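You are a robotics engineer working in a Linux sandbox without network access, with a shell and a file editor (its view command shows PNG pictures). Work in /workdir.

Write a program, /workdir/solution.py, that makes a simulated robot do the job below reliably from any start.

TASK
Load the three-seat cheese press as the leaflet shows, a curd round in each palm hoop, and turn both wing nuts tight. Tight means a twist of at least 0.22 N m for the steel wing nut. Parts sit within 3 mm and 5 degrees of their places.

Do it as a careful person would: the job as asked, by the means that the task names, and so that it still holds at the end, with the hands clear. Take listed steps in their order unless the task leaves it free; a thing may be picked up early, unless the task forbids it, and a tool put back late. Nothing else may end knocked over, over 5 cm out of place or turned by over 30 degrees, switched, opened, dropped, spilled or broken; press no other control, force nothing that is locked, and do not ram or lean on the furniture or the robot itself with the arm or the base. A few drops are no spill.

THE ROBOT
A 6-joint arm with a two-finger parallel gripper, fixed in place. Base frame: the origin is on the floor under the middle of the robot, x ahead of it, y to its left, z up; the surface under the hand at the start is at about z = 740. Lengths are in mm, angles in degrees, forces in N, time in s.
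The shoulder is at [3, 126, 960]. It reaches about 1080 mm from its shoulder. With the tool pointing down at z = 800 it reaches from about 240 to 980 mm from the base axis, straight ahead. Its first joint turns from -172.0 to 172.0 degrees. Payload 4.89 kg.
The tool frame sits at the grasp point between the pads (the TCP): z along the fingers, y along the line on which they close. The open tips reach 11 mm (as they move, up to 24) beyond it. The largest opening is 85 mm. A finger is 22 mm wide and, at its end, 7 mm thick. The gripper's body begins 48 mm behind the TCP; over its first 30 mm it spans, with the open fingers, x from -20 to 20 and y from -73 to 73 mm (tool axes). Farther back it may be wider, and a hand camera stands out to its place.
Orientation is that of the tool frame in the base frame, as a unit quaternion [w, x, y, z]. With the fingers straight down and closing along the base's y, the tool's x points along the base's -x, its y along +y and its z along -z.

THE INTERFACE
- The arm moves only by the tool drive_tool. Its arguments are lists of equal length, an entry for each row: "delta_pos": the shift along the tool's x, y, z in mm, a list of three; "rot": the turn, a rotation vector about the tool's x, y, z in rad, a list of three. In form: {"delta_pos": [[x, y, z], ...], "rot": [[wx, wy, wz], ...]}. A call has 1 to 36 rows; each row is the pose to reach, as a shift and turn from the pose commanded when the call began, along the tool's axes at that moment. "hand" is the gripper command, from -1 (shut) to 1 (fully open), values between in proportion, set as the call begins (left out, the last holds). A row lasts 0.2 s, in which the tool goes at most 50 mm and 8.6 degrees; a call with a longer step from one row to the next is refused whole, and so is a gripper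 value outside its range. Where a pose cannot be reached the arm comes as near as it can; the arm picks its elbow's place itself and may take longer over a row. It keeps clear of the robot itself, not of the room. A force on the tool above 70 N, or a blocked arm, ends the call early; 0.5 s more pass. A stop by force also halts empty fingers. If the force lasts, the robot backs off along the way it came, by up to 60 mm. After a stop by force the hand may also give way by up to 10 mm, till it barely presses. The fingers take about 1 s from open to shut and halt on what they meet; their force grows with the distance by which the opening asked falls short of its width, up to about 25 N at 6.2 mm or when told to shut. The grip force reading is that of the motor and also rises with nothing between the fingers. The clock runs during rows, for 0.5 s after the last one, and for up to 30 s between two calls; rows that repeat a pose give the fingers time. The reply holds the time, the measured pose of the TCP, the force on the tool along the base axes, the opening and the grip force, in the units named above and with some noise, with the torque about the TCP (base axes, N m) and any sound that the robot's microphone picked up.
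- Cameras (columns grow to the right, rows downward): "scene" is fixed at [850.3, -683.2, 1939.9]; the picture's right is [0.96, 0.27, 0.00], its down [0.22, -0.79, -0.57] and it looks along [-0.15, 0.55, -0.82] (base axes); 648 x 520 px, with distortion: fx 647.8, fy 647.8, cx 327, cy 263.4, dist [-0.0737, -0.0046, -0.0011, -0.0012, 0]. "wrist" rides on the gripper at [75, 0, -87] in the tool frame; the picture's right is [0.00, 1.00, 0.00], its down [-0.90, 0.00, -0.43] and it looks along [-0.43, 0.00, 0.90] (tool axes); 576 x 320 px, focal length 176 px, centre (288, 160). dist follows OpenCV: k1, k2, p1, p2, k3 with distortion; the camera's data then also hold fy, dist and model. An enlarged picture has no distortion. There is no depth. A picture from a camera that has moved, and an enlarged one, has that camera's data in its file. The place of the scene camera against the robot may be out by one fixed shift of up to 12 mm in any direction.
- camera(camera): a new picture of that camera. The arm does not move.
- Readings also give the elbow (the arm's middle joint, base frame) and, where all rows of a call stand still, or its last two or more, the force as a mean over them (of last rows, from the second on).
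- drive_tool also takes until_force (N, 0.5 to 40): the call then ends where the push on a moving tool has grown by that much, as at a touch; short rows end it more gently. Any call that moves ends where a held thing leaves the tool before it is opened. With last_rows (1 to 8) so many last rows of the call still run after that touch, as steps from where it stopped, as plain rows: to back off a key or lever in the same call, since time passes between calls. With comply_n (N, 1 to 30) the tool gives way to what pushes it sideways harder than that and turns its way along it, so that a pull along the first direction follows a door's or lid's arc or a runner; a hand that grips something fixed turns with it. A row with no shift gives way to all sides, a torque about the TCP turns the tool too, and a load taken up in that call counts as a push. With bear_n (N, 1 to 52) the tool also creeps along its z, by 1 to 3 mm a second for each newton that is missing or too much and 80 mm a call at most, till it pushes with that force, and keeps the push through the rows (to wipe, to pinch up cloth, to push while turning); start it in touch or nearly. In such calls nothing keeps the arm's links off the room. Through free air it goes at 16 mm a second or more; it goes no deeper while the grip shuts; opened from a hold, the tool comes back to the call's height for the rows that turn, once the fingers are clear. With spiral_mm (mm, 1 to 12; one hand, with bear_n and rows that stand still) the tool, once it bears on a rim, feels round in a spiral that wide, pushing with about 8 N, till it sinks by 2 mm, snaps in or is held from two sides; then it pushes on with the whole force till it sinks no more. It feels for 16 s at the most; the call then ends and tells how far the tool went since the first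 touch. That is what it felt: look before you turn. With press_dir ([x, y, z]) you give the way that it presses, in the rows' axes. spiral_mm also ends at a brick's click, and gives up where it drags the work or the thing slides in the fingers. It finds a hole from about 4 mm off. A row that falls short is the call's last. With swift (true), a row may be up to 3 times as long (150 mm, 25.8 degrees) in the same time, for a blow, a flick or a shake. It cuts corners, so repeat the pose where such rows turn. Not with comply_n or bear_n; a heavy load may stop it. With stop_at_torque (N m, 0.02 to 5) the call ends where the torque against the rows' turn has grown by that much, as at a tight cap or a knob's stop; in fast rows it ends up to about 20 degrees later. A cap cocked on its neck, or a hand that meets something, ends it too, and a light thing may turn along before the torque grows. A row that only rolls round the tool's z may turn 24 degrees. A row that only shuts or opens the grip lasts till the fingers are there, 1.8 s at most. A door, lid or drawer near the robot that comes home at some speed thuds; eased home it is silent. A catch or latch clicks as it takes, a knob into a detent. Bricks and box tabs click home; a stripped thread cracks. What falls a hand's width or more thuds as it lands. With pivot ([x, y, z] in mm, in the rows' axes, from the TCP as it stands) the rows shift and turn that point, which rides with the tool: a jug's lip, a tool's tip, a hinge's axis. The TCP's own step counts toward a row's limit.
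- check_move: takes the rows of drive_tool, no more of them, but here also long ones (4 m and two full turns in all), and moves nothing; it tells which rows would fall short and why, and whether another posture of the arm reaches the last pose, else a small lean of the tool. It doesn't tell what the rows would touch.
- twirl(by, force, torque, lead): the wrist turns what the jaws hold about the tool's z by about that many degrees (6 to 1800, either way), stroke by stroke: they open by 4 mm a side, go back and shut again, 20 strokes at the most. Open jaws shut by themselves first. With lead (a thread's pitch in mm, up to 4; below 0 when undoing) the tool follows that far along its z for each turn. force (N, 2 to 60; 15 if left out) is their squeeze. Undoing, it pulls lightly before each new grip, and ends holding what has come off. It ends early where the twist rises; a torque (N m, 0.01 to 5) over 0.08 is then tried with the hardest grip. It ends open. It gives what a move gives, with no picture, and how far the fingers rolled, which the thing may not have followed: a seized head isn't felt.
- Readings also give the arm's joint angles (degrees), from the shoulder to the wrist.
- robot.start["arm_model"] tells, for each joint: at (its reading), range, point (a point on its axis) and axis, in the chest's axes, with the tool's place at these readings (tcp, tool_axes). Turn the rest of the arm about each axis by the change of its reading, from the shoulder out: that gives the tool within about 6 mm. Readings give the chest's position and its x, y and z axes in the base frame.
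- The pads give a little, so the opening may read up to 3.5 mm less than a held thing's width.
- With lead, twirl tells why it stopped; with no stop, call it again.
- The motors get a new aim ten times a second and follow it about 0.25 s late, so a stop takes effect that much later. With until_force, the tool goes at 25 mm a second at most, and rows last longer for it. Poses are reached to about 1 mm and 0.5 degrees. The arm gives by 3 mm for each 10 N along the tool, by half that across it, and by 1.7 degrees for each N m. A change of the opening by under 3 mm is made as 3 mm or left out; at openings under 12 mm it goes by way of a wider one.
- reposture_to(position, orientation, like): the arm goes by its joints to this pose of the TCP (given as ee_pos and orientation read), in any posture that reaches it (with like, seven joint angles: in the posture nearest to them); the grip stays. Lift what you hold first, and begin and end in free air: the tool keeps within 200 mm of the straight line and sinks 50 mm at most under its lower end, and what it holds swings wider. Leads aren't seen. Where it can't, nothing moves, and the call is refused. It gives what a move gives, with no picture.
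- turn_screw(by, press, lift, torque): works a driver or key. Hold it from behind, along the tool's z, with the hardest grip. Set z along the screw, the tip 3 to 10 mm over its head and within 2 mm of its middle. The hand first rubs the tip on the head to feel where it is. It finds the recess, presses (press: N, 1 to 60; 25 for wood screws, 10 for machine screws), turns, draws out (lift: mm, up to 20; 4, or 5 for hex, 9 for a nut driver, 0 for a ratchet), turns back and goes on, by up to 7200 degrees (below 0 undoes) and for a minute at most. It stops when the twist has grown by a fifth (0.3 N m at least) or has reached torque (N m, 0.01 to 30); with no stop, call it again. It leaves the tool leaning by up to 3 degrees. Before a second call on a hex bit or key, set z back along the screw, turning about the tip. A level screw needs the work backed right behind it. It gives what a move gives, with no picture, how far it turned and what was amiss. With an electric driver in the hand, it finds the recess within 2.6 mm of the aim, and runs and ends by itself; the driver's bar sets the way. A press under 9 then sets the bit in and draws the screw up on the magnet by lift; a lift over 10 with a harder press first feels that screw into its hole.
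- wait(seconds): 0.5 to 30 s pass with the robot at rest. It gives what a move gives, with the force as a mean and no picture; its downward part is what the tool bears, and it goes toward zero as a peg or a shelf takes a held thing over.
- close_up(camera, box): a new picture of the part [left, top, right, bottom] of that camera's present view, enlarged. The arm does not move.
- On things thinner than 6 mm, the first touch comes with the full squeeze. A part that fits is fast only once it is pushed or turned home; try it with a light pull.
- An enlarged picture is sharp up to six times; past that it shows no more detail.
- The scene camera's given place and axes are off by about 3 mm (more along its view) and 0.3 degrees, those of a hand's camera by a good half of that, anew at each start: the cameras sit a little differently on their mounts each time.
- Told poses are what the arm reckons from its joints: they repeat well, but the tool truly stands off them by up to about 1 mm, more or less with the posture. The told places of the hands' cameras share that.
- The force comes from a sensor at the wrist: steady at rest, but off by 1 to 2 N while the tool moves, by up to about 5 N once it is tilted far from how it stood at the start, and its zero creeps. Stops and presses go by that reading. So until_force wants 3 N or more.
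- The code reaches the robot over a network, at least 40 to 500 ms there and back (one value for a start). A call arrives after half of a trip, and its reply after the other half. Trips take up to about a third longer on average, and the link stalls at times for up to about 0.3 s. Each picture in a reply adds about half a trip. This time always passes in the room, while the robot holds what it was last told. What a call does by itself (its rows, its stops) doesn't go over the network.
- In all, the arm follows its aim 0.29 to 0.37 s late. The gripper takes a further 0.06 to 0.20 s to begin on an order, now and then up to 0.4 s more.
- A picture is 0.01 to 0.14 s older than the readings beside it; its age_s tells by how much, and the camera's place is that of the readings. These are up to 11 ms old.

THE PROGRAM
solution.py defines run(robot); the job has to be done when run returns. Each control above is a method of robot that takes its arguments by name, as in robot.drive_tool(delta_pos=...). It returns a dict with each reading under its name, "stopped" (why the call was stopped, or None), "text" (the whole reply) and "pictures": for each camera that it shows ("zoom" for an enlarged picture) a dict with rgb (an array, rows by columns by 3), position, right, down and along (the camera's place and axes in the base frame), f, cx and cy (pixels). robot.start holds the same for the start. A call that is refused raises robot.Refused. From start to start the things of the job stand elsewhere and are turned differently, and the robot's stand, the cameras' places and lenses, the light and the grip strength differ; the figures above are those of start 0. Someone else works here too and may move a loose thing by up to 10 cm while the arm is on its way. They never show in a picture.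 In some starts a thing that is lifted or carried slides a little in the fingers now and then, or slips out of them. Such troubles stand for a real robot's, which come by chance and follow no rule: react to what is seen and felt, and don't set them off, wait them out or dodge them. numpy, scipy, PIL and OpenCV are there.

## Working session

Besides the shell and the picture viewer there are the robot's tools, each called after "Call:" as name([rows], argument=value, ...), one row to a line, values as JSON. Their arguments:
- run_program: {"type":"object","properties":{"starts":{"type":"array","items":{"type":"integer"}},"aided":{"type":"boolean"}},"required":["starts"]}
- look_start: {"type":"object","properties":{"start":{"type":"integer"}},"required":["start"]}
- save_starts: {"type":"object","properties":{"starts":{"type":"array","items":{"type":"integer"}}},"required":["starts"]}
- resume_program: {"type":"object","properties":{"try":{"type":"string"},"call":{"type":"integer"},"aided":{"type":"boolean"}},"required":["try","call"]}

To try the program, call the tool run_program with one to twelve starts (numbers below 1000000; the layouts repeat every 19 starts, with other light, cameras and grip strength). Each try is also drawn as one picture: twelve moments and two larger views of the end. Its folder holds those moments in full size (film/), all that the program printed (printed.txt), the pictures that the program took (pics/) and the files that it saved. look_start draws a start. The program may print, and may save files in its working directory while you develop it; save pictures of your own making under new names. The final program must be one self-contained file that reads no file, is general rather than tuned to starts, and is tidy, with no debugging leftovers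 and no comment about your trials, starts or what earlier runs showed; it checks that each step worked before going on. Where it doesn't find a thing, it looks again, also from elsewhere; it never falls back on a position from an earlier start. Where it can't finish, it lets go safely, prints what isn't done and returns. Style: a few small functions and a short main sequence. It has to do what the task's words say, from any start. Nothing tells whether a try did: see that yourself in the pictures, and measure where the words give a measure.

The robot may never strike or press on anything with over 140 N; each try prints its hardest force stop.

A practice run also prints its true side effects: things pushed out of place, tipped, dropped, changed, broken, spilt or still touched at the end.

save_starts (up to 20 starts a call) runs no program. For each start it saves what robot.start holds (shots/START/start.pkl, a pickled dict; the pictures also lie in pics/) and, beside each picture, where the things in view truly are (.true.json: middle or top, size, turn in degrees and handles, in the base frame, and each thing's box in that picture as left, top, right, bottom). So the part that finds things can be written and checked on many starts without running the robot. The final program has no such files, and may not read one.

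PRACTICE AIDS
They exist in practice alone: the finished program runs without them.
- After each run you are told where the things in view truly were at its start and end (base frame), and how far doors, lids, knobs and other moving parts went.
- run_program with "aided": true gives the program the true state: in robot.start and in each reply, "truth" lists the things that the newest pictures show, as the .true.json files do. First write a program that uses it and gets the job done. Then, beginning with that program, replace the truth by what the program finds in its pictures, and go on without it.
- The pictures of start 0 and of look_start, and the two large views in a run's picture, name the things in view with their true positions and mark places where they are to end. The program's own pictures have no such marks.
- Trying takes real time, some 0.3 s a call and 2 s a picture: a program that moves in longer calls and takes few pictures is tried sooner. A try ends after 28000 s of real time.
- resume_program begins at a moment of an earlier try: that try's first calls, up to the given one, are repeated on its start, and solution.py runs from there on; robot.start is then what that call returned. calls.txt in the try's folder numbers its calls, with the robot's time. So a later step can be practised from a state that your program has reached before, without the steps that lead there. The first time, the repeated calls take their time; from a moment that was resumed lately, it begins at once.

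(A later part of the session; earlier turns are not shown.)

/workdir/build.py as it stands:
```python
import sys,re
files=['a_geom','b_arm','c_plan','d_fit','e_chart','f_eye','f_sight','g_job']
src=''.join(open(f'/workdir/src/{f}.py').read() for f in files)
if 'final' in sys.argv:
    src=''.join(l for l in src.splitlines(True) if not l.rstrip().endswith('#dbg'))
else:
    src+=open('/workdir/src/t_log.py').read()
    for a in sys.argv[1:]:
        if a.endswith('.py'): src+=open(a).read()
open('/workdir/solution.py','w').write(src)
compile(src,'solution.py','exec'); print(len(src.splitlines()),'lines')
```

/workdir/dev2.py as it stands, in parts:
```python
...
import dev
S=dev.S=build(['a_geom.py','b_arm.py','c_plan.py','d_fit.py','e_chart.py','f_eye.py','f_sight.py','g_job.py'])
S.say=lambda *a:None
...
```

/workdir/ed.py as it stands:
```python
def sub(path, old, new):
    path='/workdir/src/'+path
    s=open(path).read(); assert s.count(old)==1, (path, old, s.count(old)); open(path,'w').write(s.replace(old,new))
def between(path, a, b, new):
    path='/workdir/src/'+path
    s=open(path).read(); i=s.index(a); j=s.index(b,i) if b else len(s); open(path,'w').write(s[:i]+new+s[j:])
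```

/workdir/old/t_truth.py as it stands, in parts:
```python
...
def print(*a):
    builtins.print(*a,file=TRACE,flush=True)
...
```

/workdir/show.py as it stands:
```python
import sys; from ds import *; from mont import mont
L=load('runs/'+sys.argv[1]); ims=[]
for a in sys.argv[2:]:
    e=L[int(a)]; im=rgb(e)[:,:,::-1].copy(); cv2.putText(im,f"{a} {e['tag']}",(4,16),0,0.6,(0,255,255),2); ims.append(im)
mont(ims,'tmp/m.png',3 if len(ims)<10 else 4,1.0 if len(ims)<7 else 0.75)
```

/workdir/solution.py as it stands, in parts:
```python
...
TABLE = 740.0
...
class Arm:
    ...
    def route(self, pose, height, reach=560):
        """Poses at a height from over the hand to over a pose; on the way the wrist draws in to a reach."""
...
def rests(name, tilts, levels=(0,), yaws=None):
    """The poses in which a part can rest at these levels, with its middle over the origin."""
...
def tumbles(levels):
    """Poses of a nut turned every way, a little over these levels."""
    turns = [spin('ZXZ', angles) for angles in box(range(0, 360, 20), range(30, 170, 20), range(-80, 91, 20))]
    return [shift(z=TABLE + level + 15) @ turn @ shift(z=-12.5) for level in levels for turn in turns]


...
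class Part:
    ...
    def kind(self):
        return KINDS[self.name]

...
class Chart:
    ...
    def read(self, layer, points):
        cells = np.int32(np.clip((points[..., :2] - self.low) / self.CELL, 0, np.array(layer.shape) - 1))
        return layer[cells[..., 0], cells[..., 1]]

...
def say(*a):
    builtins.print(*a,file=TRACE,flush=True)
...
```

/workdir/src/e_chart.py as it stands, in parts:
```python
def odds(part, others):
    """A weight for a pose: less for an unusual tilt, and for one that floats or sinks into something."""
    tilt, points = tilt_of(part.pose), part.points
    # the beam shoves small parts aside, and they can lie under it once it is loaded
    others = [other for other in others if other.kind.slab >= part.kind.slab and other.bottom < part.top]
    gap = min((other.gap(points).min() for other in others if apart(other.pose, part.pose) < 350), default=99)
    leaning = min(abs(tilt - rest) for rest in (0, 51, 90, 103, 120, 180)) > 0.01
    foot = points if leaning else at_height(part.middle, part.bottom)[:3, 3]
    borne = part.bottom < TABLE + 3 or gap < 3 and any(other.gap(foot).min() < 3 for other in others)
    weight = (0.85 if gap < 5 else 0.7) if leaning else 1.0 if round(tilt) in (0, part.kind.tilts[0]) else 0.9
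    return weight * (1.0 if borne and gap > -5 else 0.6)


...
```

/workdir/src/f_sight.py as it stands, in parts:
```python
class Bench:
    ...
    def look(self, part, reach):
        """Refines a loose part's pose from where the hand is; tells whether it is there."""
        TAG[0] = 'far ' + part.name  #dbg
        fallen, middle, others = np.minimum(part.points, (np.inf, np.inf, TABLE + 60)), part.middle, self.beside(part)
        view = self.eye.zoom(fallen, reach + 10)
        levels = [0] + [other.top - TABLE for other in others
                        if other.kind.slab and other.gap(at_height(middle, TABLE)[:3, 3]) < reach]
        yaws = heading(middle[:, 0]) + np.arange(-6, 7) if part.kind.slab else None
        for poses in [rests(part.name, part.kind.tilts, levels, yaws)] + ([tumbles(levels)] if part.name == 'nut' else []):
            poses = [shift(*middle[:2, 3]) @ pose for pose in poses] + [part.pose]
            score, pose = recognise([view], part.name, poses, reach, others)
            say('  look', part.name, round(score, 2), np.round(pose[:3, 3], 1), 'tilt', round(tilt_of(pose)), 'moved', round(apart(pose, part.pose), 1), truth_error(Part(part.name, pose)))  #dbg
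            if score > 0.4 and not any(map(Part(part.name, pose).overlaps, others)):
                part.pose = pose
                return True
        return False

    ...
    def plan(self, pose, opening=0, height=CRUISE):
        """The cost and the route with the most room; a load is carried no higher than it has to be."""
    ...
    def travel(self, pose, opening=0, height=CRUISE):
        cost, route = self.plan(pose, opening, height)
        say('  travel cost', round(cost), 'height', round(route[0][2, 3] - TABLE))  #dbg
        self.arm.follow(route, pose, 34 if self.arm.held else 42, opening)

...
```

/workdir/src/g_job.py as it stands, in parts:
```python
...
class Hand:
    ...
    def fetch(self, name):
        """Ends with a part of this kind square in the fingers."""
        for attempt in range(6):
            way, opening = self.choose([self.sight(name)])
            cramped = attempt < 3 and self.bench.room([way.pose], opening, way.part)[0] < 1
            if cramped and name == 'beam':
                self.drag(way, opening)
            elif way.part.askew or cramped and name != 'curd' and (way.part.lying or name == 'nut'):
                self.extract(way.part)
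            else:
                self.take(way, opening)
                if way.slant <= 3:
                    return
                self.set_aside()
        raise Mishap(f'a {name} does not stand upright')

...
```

Call:
run_program(starts=[325,328,329,331], aided=true)

```text
start 325: the program ran to its end; ended at 2203 s after 743 calls; force stops 0; side effects: none; picture: runs/050_start325/film.png
truly, at the start (base frame, mm): three-seat press bed middle [570.0, 205.0, 805.0], turned -44.0 degrees; plaited palm hoop middle [780.0, 47.0, 762.0], turned -110.0 degrees; fresh curd round middle [211.0, 379.0, 755.0], turned -24.0 degrees; beech follower middle [451.0, 94.0, 758.0], turned 82.0 degrees; plaited palm hoop middle [965.0, -118.0, 762.0], turned 112.0 degrees; fresh curd round middle [362.0, 386.0, 765.0], turned 7.0 degrees; beech follower middle [591.0, 19.0, 758.0], turned -71.0 degrees; plaited palm hoop middle [919.0, -15.0, 762.0], turned 83.0 degrees; fresh curd round middle [647.0, 396.0, 755.0], turned 88.0 degrees; beech follower middle [670.0, -84.0, 758.0], turned -108.0 degrees; dark press beam middle [795.0, 211.0, 750.0], turned 143.0 degrees; brass collar middle [501.0, 421.0, 746.0], turned -48.0 degrees; brass collar middle [438.0, 518.0, 746.0], turned 89.0 degrees; steel wing nut middle [574.0, 345.0, 747.0], turned 94.0 degrees; steel wing nut middle [379.0, 615.0, 747.0], turned 82.0 degrees
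truly, at the end (base frame, mm): three-seat press bed middle [565.0, 202.0, 805.0], turned -42.0 degrees; plaited palm hoop middle [625.0, 149.0, 783.0], turned -141.0 degrees; beech follower middle [625.0, 150.0, 809.0], turned 56.0 degrees; plaited palm hoop middle [506.0, 255.0, 783.0], turned 105.0 degrees; beech follower middle [565.0, 201.0, 809.0], turned -98.0 degrees; plaited palm hoop middle [565.0, 201.0, 783.0], turned 56.0 degrees; beech follower middle [505.0, 254.0, 809.0], turned -120.0 degrees; dark press beam middle [565.0, 203.0, 837.0], turned 138.0 degrees; brass collar middle [661.0, 115.0, 853.0], turned 111.0 degrees; brass collar middle [469.0, 290.0, 853.0], turned -131.0 degrees; steel wing nut middle [469.0, 290.0, 878.0], turned -151.0 degrees; steel wing nut middle [662.0, 115.0, 877.0], turned 8.0 degrees; white draining board middle [351.0, 426.0, 745.0], turned -60.0 degrees; press leaflet middle [807.0, 476.0, 873.0], turned -47.0 degrees
Trying again: a hoop is no longer where it was
Trying again: a part has slipped
Trying again: a part has slipped
Trying again: a collar is no longer where it was
Trying again: the fingers met something beside a collar
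Trying again: the fingers met something beside a collar
Trying again: a collar is no longer where it was
Trying again: a nut is no longer where it was
Trying again: a part has slipped
Trying again: a part has slipped
Trying again: the fingers missed a nut
loaded; drops 10

start 328: the program ran to its end; ended at 1489 s after 471 calls; force stops 0; side effects: none; picture: runs/050_start328/film.png
truly, at the start (base frame, mm): three-seat press bed middle [376.0, -288.0, 805.0], turned -172.0 degrees; plaited palm hoop middle [587.0, -595.0, 762.0], turned 3.0 degrees; fresh curd round middle [603.0, 206.0, 755.0], turned -162.0 degrees; beech follower middle [458.0, -413.0, 758.0], turned -17.0 degrees; plaited palm hoop middle [609.0, -472.0, 762.0], turned -149.0 degrees; fresh curd round middle [320.0, -164.0, 755.0], turned -77.0 degrees; beech follower middle [772.0, -542.0, 758.0], turned 179.0 degrees; plaited palm hoop middle [489.0, -670.0, 762.0], turned 75.0 degrees; fresh curd round middle [377.0, 103.0, 755.0], turned 139.0 degrees; beech follower middle [381.0, -582.0, 758.0], turned 135.0 degrees; dark press beam middle [593.0, -237.0, 750.0], turned -99.0 degrees; brass collar middle [589.0, 54.0, 746.0], turned 83.0 degrees; brass collar middle [690.0, 145.0, 746.0], turned -158.0 degrees; steel wing nut middle [414.0, -122.0, 747.0], turned 90.0 degrees; steel wing nut middle [505.0, -164.0, 747.0], turned -74.0 degrees
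truly, at the end (base frame, mm): three-seat press bed middle [376.0, -289.0, 805.0], turned -172.0 degrees; plaited palm hoop middle [455.0, -277.0, 783.0], turned 71.0 degrees; beech follower middle [297.0, -299.0, 809.0], turned 52.0 degrees; plaited palm hoop middle [297.0, -299.0, 783.0], turned 93.0 degrees; beech follower middle [455.0, -277.0, 809.0], turned -113.0 degrees; plaited palm hoop middle [376.0, -289.0, 783.0], turned 158.0 degrees; beech follower middle [376.0, -290.0, 809.0], turned -142.0 degrees; dark press beam middle [377.0, -288.0, 837.0], turned -172.0 degrees; brass collar middle [247.0, -307.0, 853.0], turned -89.0 degrees; brass collar middle [504.0, -270.0, 853.0], turned -146.0 degrees; steel wing nut middle [260.0, -321.0, 783.0], turned 113.0 degrees; steel wing nut middle [247.0, -307.0, 878.0], turned -113.0 degrees; white draining board middle [485.0, 50.0, 745.0], turned -90.0 degrees; press leaflet middle [831.0, -187.0, 873.0], turned -85.0 degrees
Trying again: a hoop is no longer where it was
Trying again: a part has slipped
Trying again: a part has slipped
Stopped a nut is lost Slot(name='nut', along=130.0, rim=129.3, release=126.4, rest=125.5, under='collar') drops 4

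start 329: the program ran to its end; ended at 2115 s after 775 calls; force stops 0; side effects: none; picture: runs/050_start329/film.png
truly, at the start (base frame, mm): three-seat press bed middle [393.0, -240.0, 805.0], turned -149.0 degrees; plaited palm hoop middle [712.0, -428.0, 762.0], turned 139.0 degrees; fresh curd round middle [311.0, 95.0, 755.0], turned -28.0 degrees; beech follower middle [587.0, -520.0, 758.0], turned -153.0 degrees; plaited palm hoop middle [408.0, -464.0, 762.0], turned -135.0 degrees; fresh curd round middle [643.0, 32.0, 765.0], turned 39.0 degrees; beech follower middle [486.0, -562.0, 758.0], turned -1.0 degrees; plaited palm hoop middle [581.0, -603.0, 762.0], turned 5.0 degrees; fresh curd round middle [682.0, -204.0, 755.0], turned -93.0 degrees; beech follower middle [566.0, -410.0, 758.0], turned -85.0 degrees; dark press beam middle [610.0, -189.0, 750.0], turned -92.0 degrees; brass collar middle [399.0, 96.0, 746.0], turned 143.0 degrees; brass collar middle [542.0, -58.0, 746.0], turned -105.0 degrees; steel wing nut middle [541.0, 319.0, 747.0], turned -152.0 degrees; steel wing nut middle [431.0, -47.0, 747.0], turned -117.0 degrees; press leaflet middle [827.0, -142.0, 873.0], turned -90.0 degrees
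truly, at the end (base frame, mm): three-seat press bed middle [393.0, -241.0, 805.0], turned -149.0 degrees; plaited palm hoop middle [393.0, -242.0, 783.0], turned -143.0 degrees; beech follower middle [462.0, -201.0, 809.0], turned -77.0 degrees; plaited palm hoop middle [325.0, -282.0, 783.0], turned -45.0 degrees; beech follower middle [394.0, -242.0, 809.0], turned 90.0 degrees; plaited palm hoop middle [462.0, -200.0, 783.0], turned 88.0 degrees; beech follower middle [324.0, -282.0, 809.0], turned -11.0 degrees; dark press beam middle [394.0, -241.0, 837.0], turned -149.0 degrees; brass collar middle [505.0, -174.0, 853.0], turned 82.0 degrees; brass collar middle [282.0, -308.0, 853.0], turned -44.0 degrees; steel wing nut middle [282.0, -308.0, 877.0], turned -65.0 degrees; steel wing nut middle [505.0, -174.0, 878.0], turned 152.0 degrees; press leaflet middle [827.0, -142.0, 873.0], turned -90.0 degrees; white draining board middle [583.0, 98.0, 745.0], turned -60.0 degrees
Trying again: a part has slipped
Trying again: a part has slipped
Trying again: the fingers missed a nut
Trying again: a part has slipped
Trying again: a part has slipped
Trying again: the fingers missed a nut
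Trying again: a part has slipped
Trying again: a part has slipped
Trying again: the fingers missed a nut
Trying again: a part has slipped
loaded; drops 9

start 331: the program ran to its end; ended at 1127 s after 482 calls; force stops 0; side effects: none; picture: runs/050_start331/film.png
truly, at the start (base frame, mm): three-seat press bed middle [235.0, 518.0, 805.0], turned 0.0 degrees; plaited palm hoop middle [556.0, 459.0, 762.0], turned 5.0 degrees; fresh curd round middle [20.0, 572.0, 755.0], turned 79.0 degrees; beech follower middle [539.0, 581.0, 758.0], turned -93.0 degrees; plaited palm hoop middle [333.0, 681.0, 762.0], turned -96.0 degrees; fresh curd round middle [12.0, 267.0, 755.0], turned 66.0 degrees; beech follower middle [768.0, 600.0, 758.0], turned -99.0 degrees; plaited palm hoop middle [663.0, 617.0, 762.0], turned 82.0 degrees; fresh curd round middle [46.0, 788.0, 755.0], turned -17.0 degrees; beech follower middle [738.0, 493.0, 758.0], turned -19.0 degrees; dark press beam middle [250.0, 605.0, 750.0], turned 0.0 degrees; brass collar middle [98.0, 324.0, 746.0], turned 127.0 degrees; brass collar middle [344.0, 414.0, 746.0], turned -33.0 degrees; steel wing nut middle [-212.0, 363.0, 747.0], turned 173.0 degrees; steel wing nut middle [12.0, 391.0, 747.0], turned -175.0 degrees
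truly, at the end (base frame, mm): three-seat press bed middle [235.0, 517.0, 805.0], turned 0.0 degrees; plaited palm hoop middle [235.0, 517.0, 783.0], turned -25.0 degrees; beech follower middle [155.0, 517.0, 809.0], turned -120.0 degrees; plaited palm hoop middle [156.0, 517.0, 783.0], turned -156.0 degrees; beech follower middle [315.0, 516.0, 809.0], turned -131.0 degrees; plaited palm hoop middle [315.0, 516.0, 783.0], turned 49.0 degrees; beech follower middle [235.0, 518.0, 809.0], turned -49.0 degrees; dark press beam middle [235.0, 517.0, 837.0], turned -1.0 degrees; brass collar middle [365.0, 515.0, 853.0], turned -33.0 degrees; brass collar middle [105.0, 518.0, 853.0], turned -92.0 degrees; steel wing nut middle [365.0, 516.0, 877.0], turned -123.0 degrees; steel wing nut middle [105.0, 518.0, 878.0], turned 80.0 degrees; press leaflet middle [312.0, 846.0, 873.0], turned -6.0 degrees
Trying again: a curd is no longer where it was
Trying again: a part has slipped
loaded; drops 6
```

```bash
cd /workdir && f(){ grep -v '^    t=\|travel cost' runs/050_start$1/trace.txt | awk '/DROPPED nut/{p=1} p' | grep -v 'survey\|dropped for\|  bed \|shows collar\|pic .* \(under\|search\|over\|done\)' | sed 's/ERR/E/' | cut -c1-120; }; f 328 | tac | sed '/DROPPED/q' | tac | grep -v 'E \[ *-\?[0-9]\{3\}' | head -34; echo; for s in 325 329 331; do echo == $s; grep 'extract\|MISHAP [^d]' runs/050_start$s/trace.txt | cut -c1-90 | uniq -c | head -30; done
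```

```text
  DROPPED nut [-131.    1.  140.]
  seated nut 0.79 [-0.5 -0.6] 58.4 free [-0.4 -0.5 -0.3] 0.1 E [-0.  -0.2 -0. ] ttilt 0 dyaw 0
  grasp nut [ 246. -306.  920.] merit 3.7 room 5 slant 0 roll -31 opening 20.5
    pic 130 far nut
  look nut 0.11 [ 224.7 -284.7  793. ] tilt 180 moved 30.2 E [-35.3  36.3  -2.5] ttilt 15 dyaw 8
  look nut 0.15 [ 226.6 -303.6  791. ] tilt 130 moved 19.4 E [-33.5   7.9  -0. ] ttilt 15 dyaw -8
  search nut [ 246. -306.  880.]
  candidates [(0.09, [456.0, -45.0, 757.0]), (0.05, [426.0, 10.0, 770.0]), (0.02, [441.0, 124.0, 757.0]), (0.01, [489.0,
    pic 133 far nut
    pic 134 far nut
    pic 135 far nut
    pic 136 far nut
  look nut 0.3 [ 260.  -320.2  768. ] tilt 0 moved 20.4 E [ 0.   0.8 -2.5] ttilt 15 dyaw 48
  look nut 0.26 [ 256.3 -312.3  775.7] tilt 56 moved 28.3 E [ 0.9 -0.6 -0.3] ttilt 15 dyaw 2
    pic 137 far nut
  look nut 0.11 [ 272.2 -328.4  857.2] tilt 103 moved 35.0 E [ 36.2 -26.8 -23.6] ttilt 0 dyaw -3
  look nut 0.15 [ 278.6 -321.8  870.2] tilt 133 moved 30.5 E [ 36.3 -22.6 -16.4] ttilt 0 dyaw -2
    pic 138 far nut
  look nut 0.18 [ 223.5 -287.2  793.1] tilt 173 moved 28.8 E [-38.   33.8  -2.3] ttilt 15 dyaw -13
  look nut 0.19 [ 233.7 -286.8  868.3] tilt 125 moved 20.8 E [-13.7  30.4 -16.8] ttilt 0 dyaw 61
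    pic 139 far nut
  look nut 0.07 [ 288.1 -239.8  740. ] tilt 0 moved 25.9 E [ 28.1  81.2 -30.5] ttilt 15 dyaw 76
  look nut 0.1 [ 285.7 -274.   873.7] tilt 147 moved 15.0 E [ 32.5  30.3 -14.9] ttilt 0 dyaw 70
  candidates [(-0.0, [464.0, -52.0, 757.0]), (-0.02, [511.0, -41.0, 757.0]), (-0.06, [529.0, -22.0, 752.0]), (-0.09, [52
    pic 147 far nut
    pic 148 far nut
    pic 149 far nut
  candidates [(0.06, [185.0, -128.0, 756.0]), (0.05, [464.0, -51.0, 757.0]), (0.04, [512.0, -44.0, 761.0]), (-0.09, [521
    pic 163 far nut
  look nut 0.27 [ 173.7 -121.1  766.5] tilt 173 moved 9.3 E [-84.7 199.7 -28.9] ttilt 15 dyaw -23
  look nut 0.23 [ 168.6 -126.8  755. ] tilt 90 moved 16.3 E [-91.2 181.7 -28. ] ttilt 15 dyaw 68
    pic 164 far nut
    pic 165 far nut

== 325
      1   MISHAP a hoop is no longer where it was
      2   MISHAP a part has slipped
      1   MISHAP a collar is no longer where it was
      2   MISHAP the fingers met something beside a collar
      1   MISHAP a collar is no longer where it was
      1   extract nut room [8.] lean 15 width 46 local [-129.  -65.   13.] tilt 0
      1   MISHAP a nut is no longer where it was
      1   MISHAP a part has slipped
      1   extract nut room [24.] lean 0 width 34 local [-208.  -57.    7.] tilt 103
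      1   extract width 19.5 force [-0.9, 2.4, 2.6]
      1   extract nut room [7.] lean 15 width 46 local [-129.  -68.   13.] tilt 0
      1   extract width 45.5 force [-0.7, -0.4, 0.0]
      1   MISHAP a part has slipped
      1   extract nut room [8.] lean 15 width 30 local [103. -78.  13.] tilt 180
      1   extract width 19.5 force [-0.9, -0.3, 0.6]
      1   MISHAP the fingers missed a nut
== 329
      2   MISHAP a part has slipped
      1   MISHAP the fingers missed a nut
      2   MISHAP a part has slipped
      1   MISHAP the fingers missed a nut
      1   extract nut room [11.] lean 15 width 29 local [109.  85.   7.] tilt 103
      1   extract width 20.3 force [-0.6, -0.6, 3.8]
      2   MISHAP a part has slipped
      1   MISHAP the fingers missed a nut
      1   MISHAP a part has slipped
== 331
      1   MISHAP a curd is no longer where it was
      1   MISHAP a part has slipped
```

```bash
cd /workdir && python show.py 050_start328 136 138 134 && grep -v '^    t=\|travel cost' runs/050_start328/trace.txt | awk '/DROPPED nut/{p=1} p' | grep 'DROPPED\|MISHAP\|seated\|search nut \[' | cut -c1-110; grep -v '^    \|travel cost' runs/050_start325/trace.txt | grep -A5 'tilt 180$' | cut -c1-110;  grep -v '^    \|travel cost' runs/050_start325/trace.txt | grep -B5 'met something beside a collar' | cut -c1-120
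```

```text
  DROPPED nut [-129.  -33.  142.]
  MISHAP dropped for practice
  DROPPED nut [-128.  -31.  141.]
  MISHAP dropped for practice
  seated nut 0.04 [-0.6  2.6] 92.5 free [-0.8  2.  -0.6] 0.6 ERR [-13.  17.  95.] ttilt 15 dyaw -12
  search nut [ 253. -337.  881.]
  DROPPED nut [-133.  -54.  141.]
  MISHAP dropped for practice
  seated nut 0.02 [-0.1 -1.9] 90.8 free [-0.5 -1.5  0.5] 1.1 ERR [-12.2  12.7  95. ] ttilt 15 dyaw -14
  search nut [ 251. -361.  881.]
  DROPPED nut [-131.    1.  140.]
  MISHAP dropped for practice
  seated nut 0.79 [-0.5 -0.6] 58.4 free [-0.4 -0.5 -0.3] 0.1 ERR [-0.  -0.2 -0. ] ttilt 0 dyaw 0
  search nut [ 246. -306.  880.]
  extract nut room [8.] lean 15 width 30 local [103. -78.  13.] tilt 180
  shows nut 0.72
  skim touched -2.8
  extract width 19.5 force [-0.9, -0.3, 0.6]
  aside [571. 358. 740.] tilt 0 merit 0
  grasp nut [572. 358. 776.] merit 9.8 room 26 slant 0 roll -23 opening 20.5
  bed 0.89 [1.  0.6] 0.02 ERR [-0.7  0.6  0. ] ttilt 0 dyaw 0
  seated collar 0.04 [ 2.4 -1. ] -0.0 free [ 2.4 -1.2  1.6] 0.9 ERR [-15.4 -22.6  79. ] ttilt 180 dyaw 
  grasp collar [493. 319. 796.] merit -11.9 room -1 slant 10 roll 35 opening 42
  look collar 0.78 [493. 317. 768.] tilt 0 moved 1.2 ERR [0. 0. 0.] ttilt 180 dyaw 
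  grasp collar [493. 320. 796.] merit -15.4 room -2 slant 10 roll 21 opening 34
  MISHAP the fingers met something beside a collar
--
  seated collar 0.04 [-1.1 -1.2] -0.0 free [-1.8 -1.5  1.5] 2.9 ERR [-18.5 -23.1  79. ] ttilt 180 dyaw 
  grasp collar [493. 320. 796.] merit -16.5 room -2 slant 10 roll -159 opening 34
  look collar 0.79 [493. 317. 768.] tilt 0 moved 0.5 ERR [0. 0. 0.] ttilt 180 dyaw 
  grasp collar [494. 319. 796.] merit -14.8 room -2 slant 10 roll -145 opening 42
  shows collar 0.78
  MISHAP the fingers met something beside a collar
```

View /workdir/tmp/m.png

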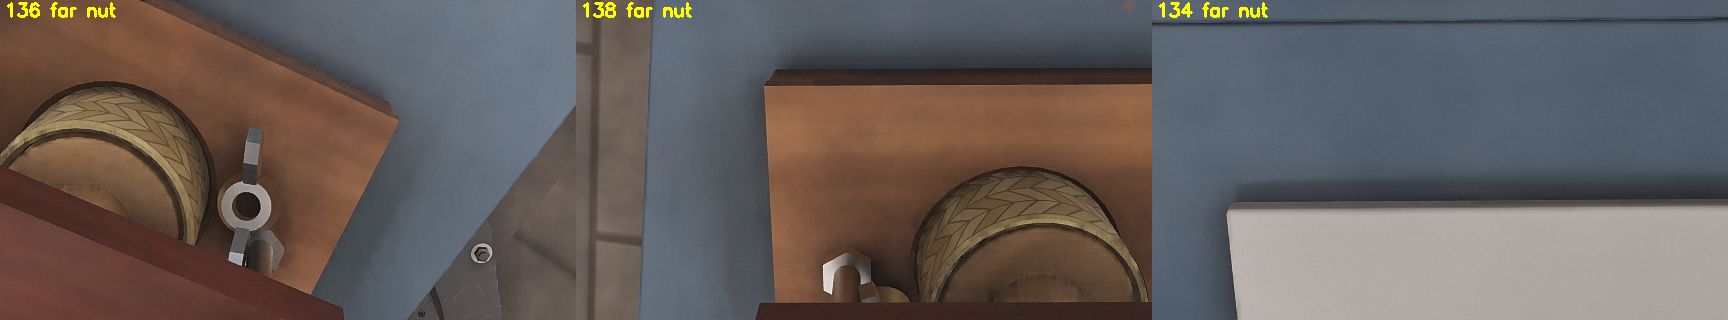

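```bash
cd /workdir && python - <<'E'
from ed import *
sub('e_chart.py','borne and gap > -5 else','borne and gap > -7 else')
sub('g_job.py',"elif way.part.askew or cramped and name != 'curd' and (way.part.lying or name == 'nut'):","elif way.part.askew or cramped and name != 'curd' and (way.part.lying or name in ('collar', 'nut')):")
E
cat stage_beam.py; echo ------; cat storm.py | head -50
```

```text
def run(robot):
    np.set_printoptions(suppress=True)
    bench = Bench(Arm(robot)); press = Press(bench); arm, hand = bench.arm, press.hand
    try:
        bench.survey()
        for gap, turn in ((3, 0), (8, 0), (11, 0), (8, 3)):
            for _ in range(6):
                try:
                    hand.fetch('beam')
                    press.go_beside(SLOTS[9])
                    now = inverse(bench.bed.pose) @ arm.carried().pose
                    goal = bench.bed.pose @ shift(0, np.sign(now[1, 3]) * (71 + gap), 29) @ spin('z', turn + 180 * (now[0, 0] < 0))
                    arm.go(goal @ inverse(arm.held[1]))
                    arm.let_go(); arm.grip(42); arm.note(robot.wait(seconds=1)); arm.rise()
                    say('  DROPPED', gap)
                    break
                except Mishap as mishap:
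                    print('mishap', mishap); say('  MISHAP', mishap); hand.recover()
        hand.fetch('beam'); hand.set_aside()
        print('beam fetched')
    except (Trouble, Mishap) as trouble:
        print('Stopped', trouble)
    finally:
        dump()
------

_follow = Arm.follow
_state = {'count': {}, 'slot': None, 'rng': None}
def follow(self, route, pose, step=42.0, opening=0):
    rng, slot = _state['rng'], _state['slot']
    if self.held and _state['count'].get(slot, 0) < 2 and rng.random() < 0.5:
        rows = []
        drive, self.drive = self.drive, lambda poses, **o: rows.extend(poses)
        _follow(self, route, pose, step, opening)
        self.drive = drive
        k = int(1 + rng.exponential(7)) if rng.random() < 0.75 else rng.integers(1, len(rows))
        if k < len(rows):
            _state['count'][slot] = _state['count'].get(slot, 0) + 1
            lean = nudge([0, 0, 0, *rng.normal(0, 1.5 if self.held[0].name == 'beam' else 7, 2), 0])
            self.drive(rows[:k] + self.line(rows[k - 1], rows[k - 1] @ lean))
            say('  DROPPED', self.held[0].name, np.round(self.carried().pose[:3, 3]))
            with suppress(Exception):
                self.note(self.robot.drive_tool(delta_pos=[[0, 0, 0]] * 2, rot=[[0, 0, 0]] * 2, hand=min(self.opening + 14, 85) / 42.5 - 1))
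            self.let_go()
            self.go(rows[k - 1])
            self.note(self.robot.wait(seconds=1))
            raise Mishap('dropped for practice')
    _follow(self, route, pose, step, opening)
Arm.follow = follow

def run(robot):
    np.set_printoptions(suppress=True)
    _state['rng'] = np.random.default_rng(int(robot.start['pictures']['wrist']['rgb'].sum()))
    bench = Bench(Arm(robot)); press = Press(bench)
    global print
    print = lambda *a: None if 'practice' in str(a) else builtins.print(*a)
    try:
        bench.survey()
        for slot in SLOTS:
            _state['slot'] = slot
            press.load(slot)
        print('loaded; drops', sum(_state['count'].values()))
    except (Trouble, Mishap) as trouble:
        print('Stopped', trouble, slot, 'drops', sum(_state['count'].values()))
    finally:
        dump()
```

```bash
cd /workdir && python build.py stage_beam.py
```

```text
1703 lines
```

Call:
run_program(starts=[324,329], aided=true)

```text
start 324: the program ran to its end; ended at 270 s after 111 calls; force stops 0; side effects: none; picture: runs/051_start324/film.png
truly, at the start (base frame, mm): three-seat press bed middle [568.0, 294.0, 805.0], turned -49.0 degrees; plaited palm hoop middle [688.0, 51.0, 762.0], turned -93.0 degrees; fresh curd round middle [428.0, 668.0, 755.0], turned -20.0 degrees; beech follower middle [909.0, -88.0, 758.0], turned 126.0 degrees; plaited palm hoop middle [956.0, 100.0, 762.0], turned 16.0 degrees; fresh curd round middle [243.0, 544.0, 761.0], turned -54.0 degrees; beech follower middle [785.0, 267.0, 758.0], turned 53.0 degrees; plaited palm hoop middle [615.0, -23.0, 762.0], turned 13.0 degrees; fresh curd round middle [525.0, 606.0, 755.0], turned -17.0 degrees; beech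 follower middle [870.0, 220.0, 758.0], turned -159.0 degrees; dark press beam middle [651.0, 430.0, 750.0], turned 127.0 degrees; brass collar middle [407.0, 591.0, 746.0], turned 177.0 degrees; brass collar middle [167.0, 409.0, 746.0], turned -120.0 degrees; steel wing nut middle [306.0, 665.0, 747.0], turned 103.0 degrees; steel wing nut middle [391.0, 300.0, 747.0], turned 18.0 degrees
truly, at the end (base frame, mm): three-seat press bed middle [568.0, 294.0, 805.0], turned -49.0 degrees; plaited palm hoop middle [688.0, 51.0, 762.0], turned -93.0 degrees; fresh curd round middle [428.0, 668.0, 755.0], turned -20.0 degrees; beech follower middle [909.0, -88.0, 758.0], turned 126.0 degrees; plaited palm hoop middle [956.0, 100.0, 762.0], turned 16.0 degrees; fresh curd round middle [243.0, 544.0, 761.0], turned -54.0 degrees; beech follower middle [785.0, 267.0, 758.0], turned 53.0 degrees; plaited palm hoop middle [615.0, -23.0, 762.0], turned 13.0 degrees; fresh curd round middle [525.0, 606.0, 755.0], turned -17.0 degrees; beech follower middle [870.0, 220.0, 758.0], turned -159.0 degrees; dark press beam middle [446.0, 199.0, 750.0], turned 150.0 degrees; brass collar middle [407.0, 591.0, 746.0], turned 177.0 degrees; brass collar middle [167.0, 409.0, 746.0], turned -120.0 degrees; steel wing nut middle [306.0, 665.0, 747.0], turned 103.0 degrees; steel wing nut middle [385.0, 298.0, 747.0], turned -7.0 degrees; white draining board middle [351.0, 480.0, 745.0], turned -48.0 degrees
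beam fetched

start 329: the program ran to its end; ended at 237 s after 113 calls; force stops 0; side effects: none; picture: runs/051_start329/film.png
truly, at the start (base frame, mm): three-seat press bed middle [393.0, -240.0, 805.0], turned -149.0 degrees; plaited palm hoop middle [712.0, -428.0, 762.0], turned 139.0 degrees; fresh curd round middle [311.0, 95.0, 755.0], turned -28.0 degrees; beech follower middle [587.0, -520.0, 758.0], turned -153.0 degrees; plaited palm hoop middle [408.0, -464.0, 762.0], turned -135.0 degrees; fresh curd round middle [643.0, 32.0, 765.0], turned 39.0 degrees; beech follower middle [486.0, -562.0, 758.0], turned -1.0 degrees; plaited palm hoop middle [581.0, -603.0, 762.0], turned 5.0 degrees; fresh curd round middle [682.0, -204.0, 755.0], turned -93.0 degrees; beech follower middle [566.0, -410.0, 758.0], turned -85.0 degrees; dark press beam middle [610.0, -189.0, 750.0], turned -92.0 degrees; brass collar middle [399.0, 96.0, 746.0], turned 143.0 degrees; brass collar middle [542.0, -58.0, 746.0], turned -105.0 degrees; steel wing nut middle [541.0, 319.0, 747.0], turned -152.0 degrees; steel wing nut middle [431.0, -47.0, 747.0], turned -117.0 degrees; press leaflet middle [827.0, -142.0, 873.0], turned -90.0 degrees
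truly, at the end (base frame, mm): three-seat press bed middle [393.0, -240.0, 805.0], turned -149.0 degrees; plaited palm hoop middle [712.0, -428.0, 762.0], turned 139.0 degrees; fresh curd round middle [311.0, 95.0, 755.0], turned -28.0 degrees; beech follower middle [587.0, -520.0, 758.0], turned -153.0 degrees; plaited palm hoop middle [408.0, -464.0, 762.0], turned -135.0 degrees; beech follower middle [486.0, -562.0, 758.0], turned -1.0 degrees; plaited palm hoop middle [581.0, -603.0, 762.0], turned 5.0 degrees; fresh curd round middle [682.0, -204.0, 755.0], turned -93.0 degrees; beech follower middle [566.0, -410.0, 758.0], turned -85.0 degrees; dark press beam middle [466.0, -348.0, 750.0], turned -150.0 degrees; brass collar middle [399.0, 96.0, 746.0], turned 143.0 degrees; brass collar middle [542.0, -58.0, 746.0], turned -105.0 degrees; steel wing nut middle [541.0, 319.0, 747.0], turned -152.0 degrees; steel wing nut middle [431.0, -47.0, 747.0], turned -117.0 degrees; press leaflet middle [827.0, -142.0, 873.0], turned -90.0 degrees
mishap a part has slipped
beam fetched
```

```bash
cd /workdir && python build.py final && awk 'length>120{print FILENAME": "FNR": "length}' solution.py; grep -n 'dbg\|say(\|TAG\|truth\|open(\|trace(.drive\|dump' solution.py; python -m pyflakes solution.py 2>/dev/null; python - <<'E'
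import ast,re,collections
s=open('/workdir/solution.py').read(); t=ast.parse(s)
names=[n.name for n in ast.walk(t) if isinstance(n,(ast.FunctionDef,ast.ClassDef))]+[x.id for n in t.body if isinstance(n,ast.Assign) for x in ast.walk(n.targets[0]) if isinstance(x,ast.Name)]
print('unused',[n for n in names if len(re.findall(r'\b'+n+r'\b',s))<2])
for f in ast.walk(t):
    if isinstance(f,ast.FunctionDef):
        st={x.id for x in ast.walk(f) if isinstance(x,ast.Name) and isinstance(x.ctx,ast.Store)}|{a.arg for a in f.args.args}
        ld={x.id for x in ast.walk(f) if isinstance(x,ast.Name) and isinstance(x.ctx,ast.Load)}
        if st-ld-{'_','self'}: print(f.name,st-ld)
print(max((f.end_lineno-f.lineno+1,f.name) for f in ast.walk(t) if isinstance(f,ast.FunctionDef)))
E
grep -n '#' solution.py | grep -v -- '-----' | cut -c1-150; cp solution.py old/final_v14.py; rm -rf old/src_v14; cp -r src old/src_v14
```

```text
1616 lines
solution.py: 1008: 123
unused []
travel {'cost'}
(29, 'outline')
17:CRUISE = TABLE + 205          # a height of the TCP that clears the loaded press
18:SEATS = (-80.0, 0.0, 80.0)    # along the bed, from its middle
20:STUD_TOP = 129.3              # above the table
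91:    SIDE, WRIST, OFFSET = 133.7, 242.0, 100.0    # the wrist's distance from the arm's plane, the TCP and the forearm
92:    LEFT, RIGHT = 120.0, 105.0                   # how far it swings clear of the robot's body
93:    STAND = (185.0, 150.0, 815.0)                # the stand's top corner at the front left
98:        self.held = None    # the part in the fingers and its pose in the tool frame
278:# the convex pieces of each shape; seat and stud are details of the bed, and face is the top of a curd
292:# further edges that show from above
297:    'beam': [ring(5.5, 19, stud) for stud in STUDS * 2],    # twice, to weigh against its long edges
307:    half: tuple      # half sizes of the footprint, before it is rounded out
310:    tint: tuple      # colour against the table, as log ratios of red and blue to green
311:    tilts: tuple     # those in which it can rest, the usual one first
335:# tilt and roll of a nut that stands on the edge of a wing or leans on something
440:FAINT = 0.015    # the weakest gradient that counts as an edge
672:    # the beam shoves small parts aside, and they can lie under it once it is loaded
703:    WARM = 0.22    # a cell this much redder than the table is something else
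752:        # of a shiny thing, which mirrors the table, only the front rim may show
1086:        # the parts still count where the chart leaves no room
1125:    width: float     # in the fingers
1126:    tips: float      # height of the fingertips over the part's base
1127:    floor: float     # least height of their lowest corner
1128:    across: float    # width when the part lies on its side
1129:    spot: float      # where along its axis it is taken then
1134:    base: np.ndarray    # the part's pose, with the end that is to be uppermost
1135:    pose: np.ndarray    # the tool's pose
1137:    slant: float        # the angle between their axes
1156:    wing = 12 * (part.name == 'nut' and not part.lying)    # leaning fingers would pass between a nut's wings
1345:        if abs(hold[1, 2]) > 0.7:    # the beam on its edge is leant past its balance, so that it settles flat
1399:    along: float      # place along the bed
1400:    rim: float        # height of the part's base where it enters,
1401:    release: float    # where it is let go,
1402:    rest: float       # and where it ends
1403:    under: str        # what it is put on or in
1412:CENTRED = 2.5               # how far off a part may sit where no stud guides it
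1413:PITCH = 1.25                # of the studs' thread
1414:SEATED = 119.5              # height of a tight nut's base
1415:WOUND = 170.0               # how far the last joint turns either way
1416:SNUG, TIGHT = 0.12, 0.45    # twists; the second is twice what is asked, to allow for the sensor
```

```bash
cd /workdir && python - <<'E'
from ed import *
sub('f_sight.py','''        for poses in [rests(part.name, part.kind.tilts, levels, yaws)] + ([tumbles(levels)] if part.name == 'nut' else []):
''','''        usual = rests(part.name, part.kind.tilts, levels, yaws)
        for poses in (usual, tumbles(levels)) if part.name == 'nut' else (usual,):
''')
sub('f_sight.py','''        cost, route = self.plan(pose, opening, height)
        say('  travel cost', round(cost), 'height', round(route[0][2, 3] - TABLE))  #dbg
''','''        _, route = self.plan(pose, opening, height)
        say('  travel cost', round(_), 'height', round(route[0][2, 3] - TABLE))  #dbg
''')
E
python build.py final && awk 'length>120{print FILENAME": "FNR": "length}' solution.py; python -c "import solution" && cp solution.py old/final_v14.py && rm -rf old/src_v14 && cp -r src old/src_v14 && md5sum solution.py
```

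```text
1617 lines
0ed44dd6389c9529df17296a9750c8cf  solution.py
```

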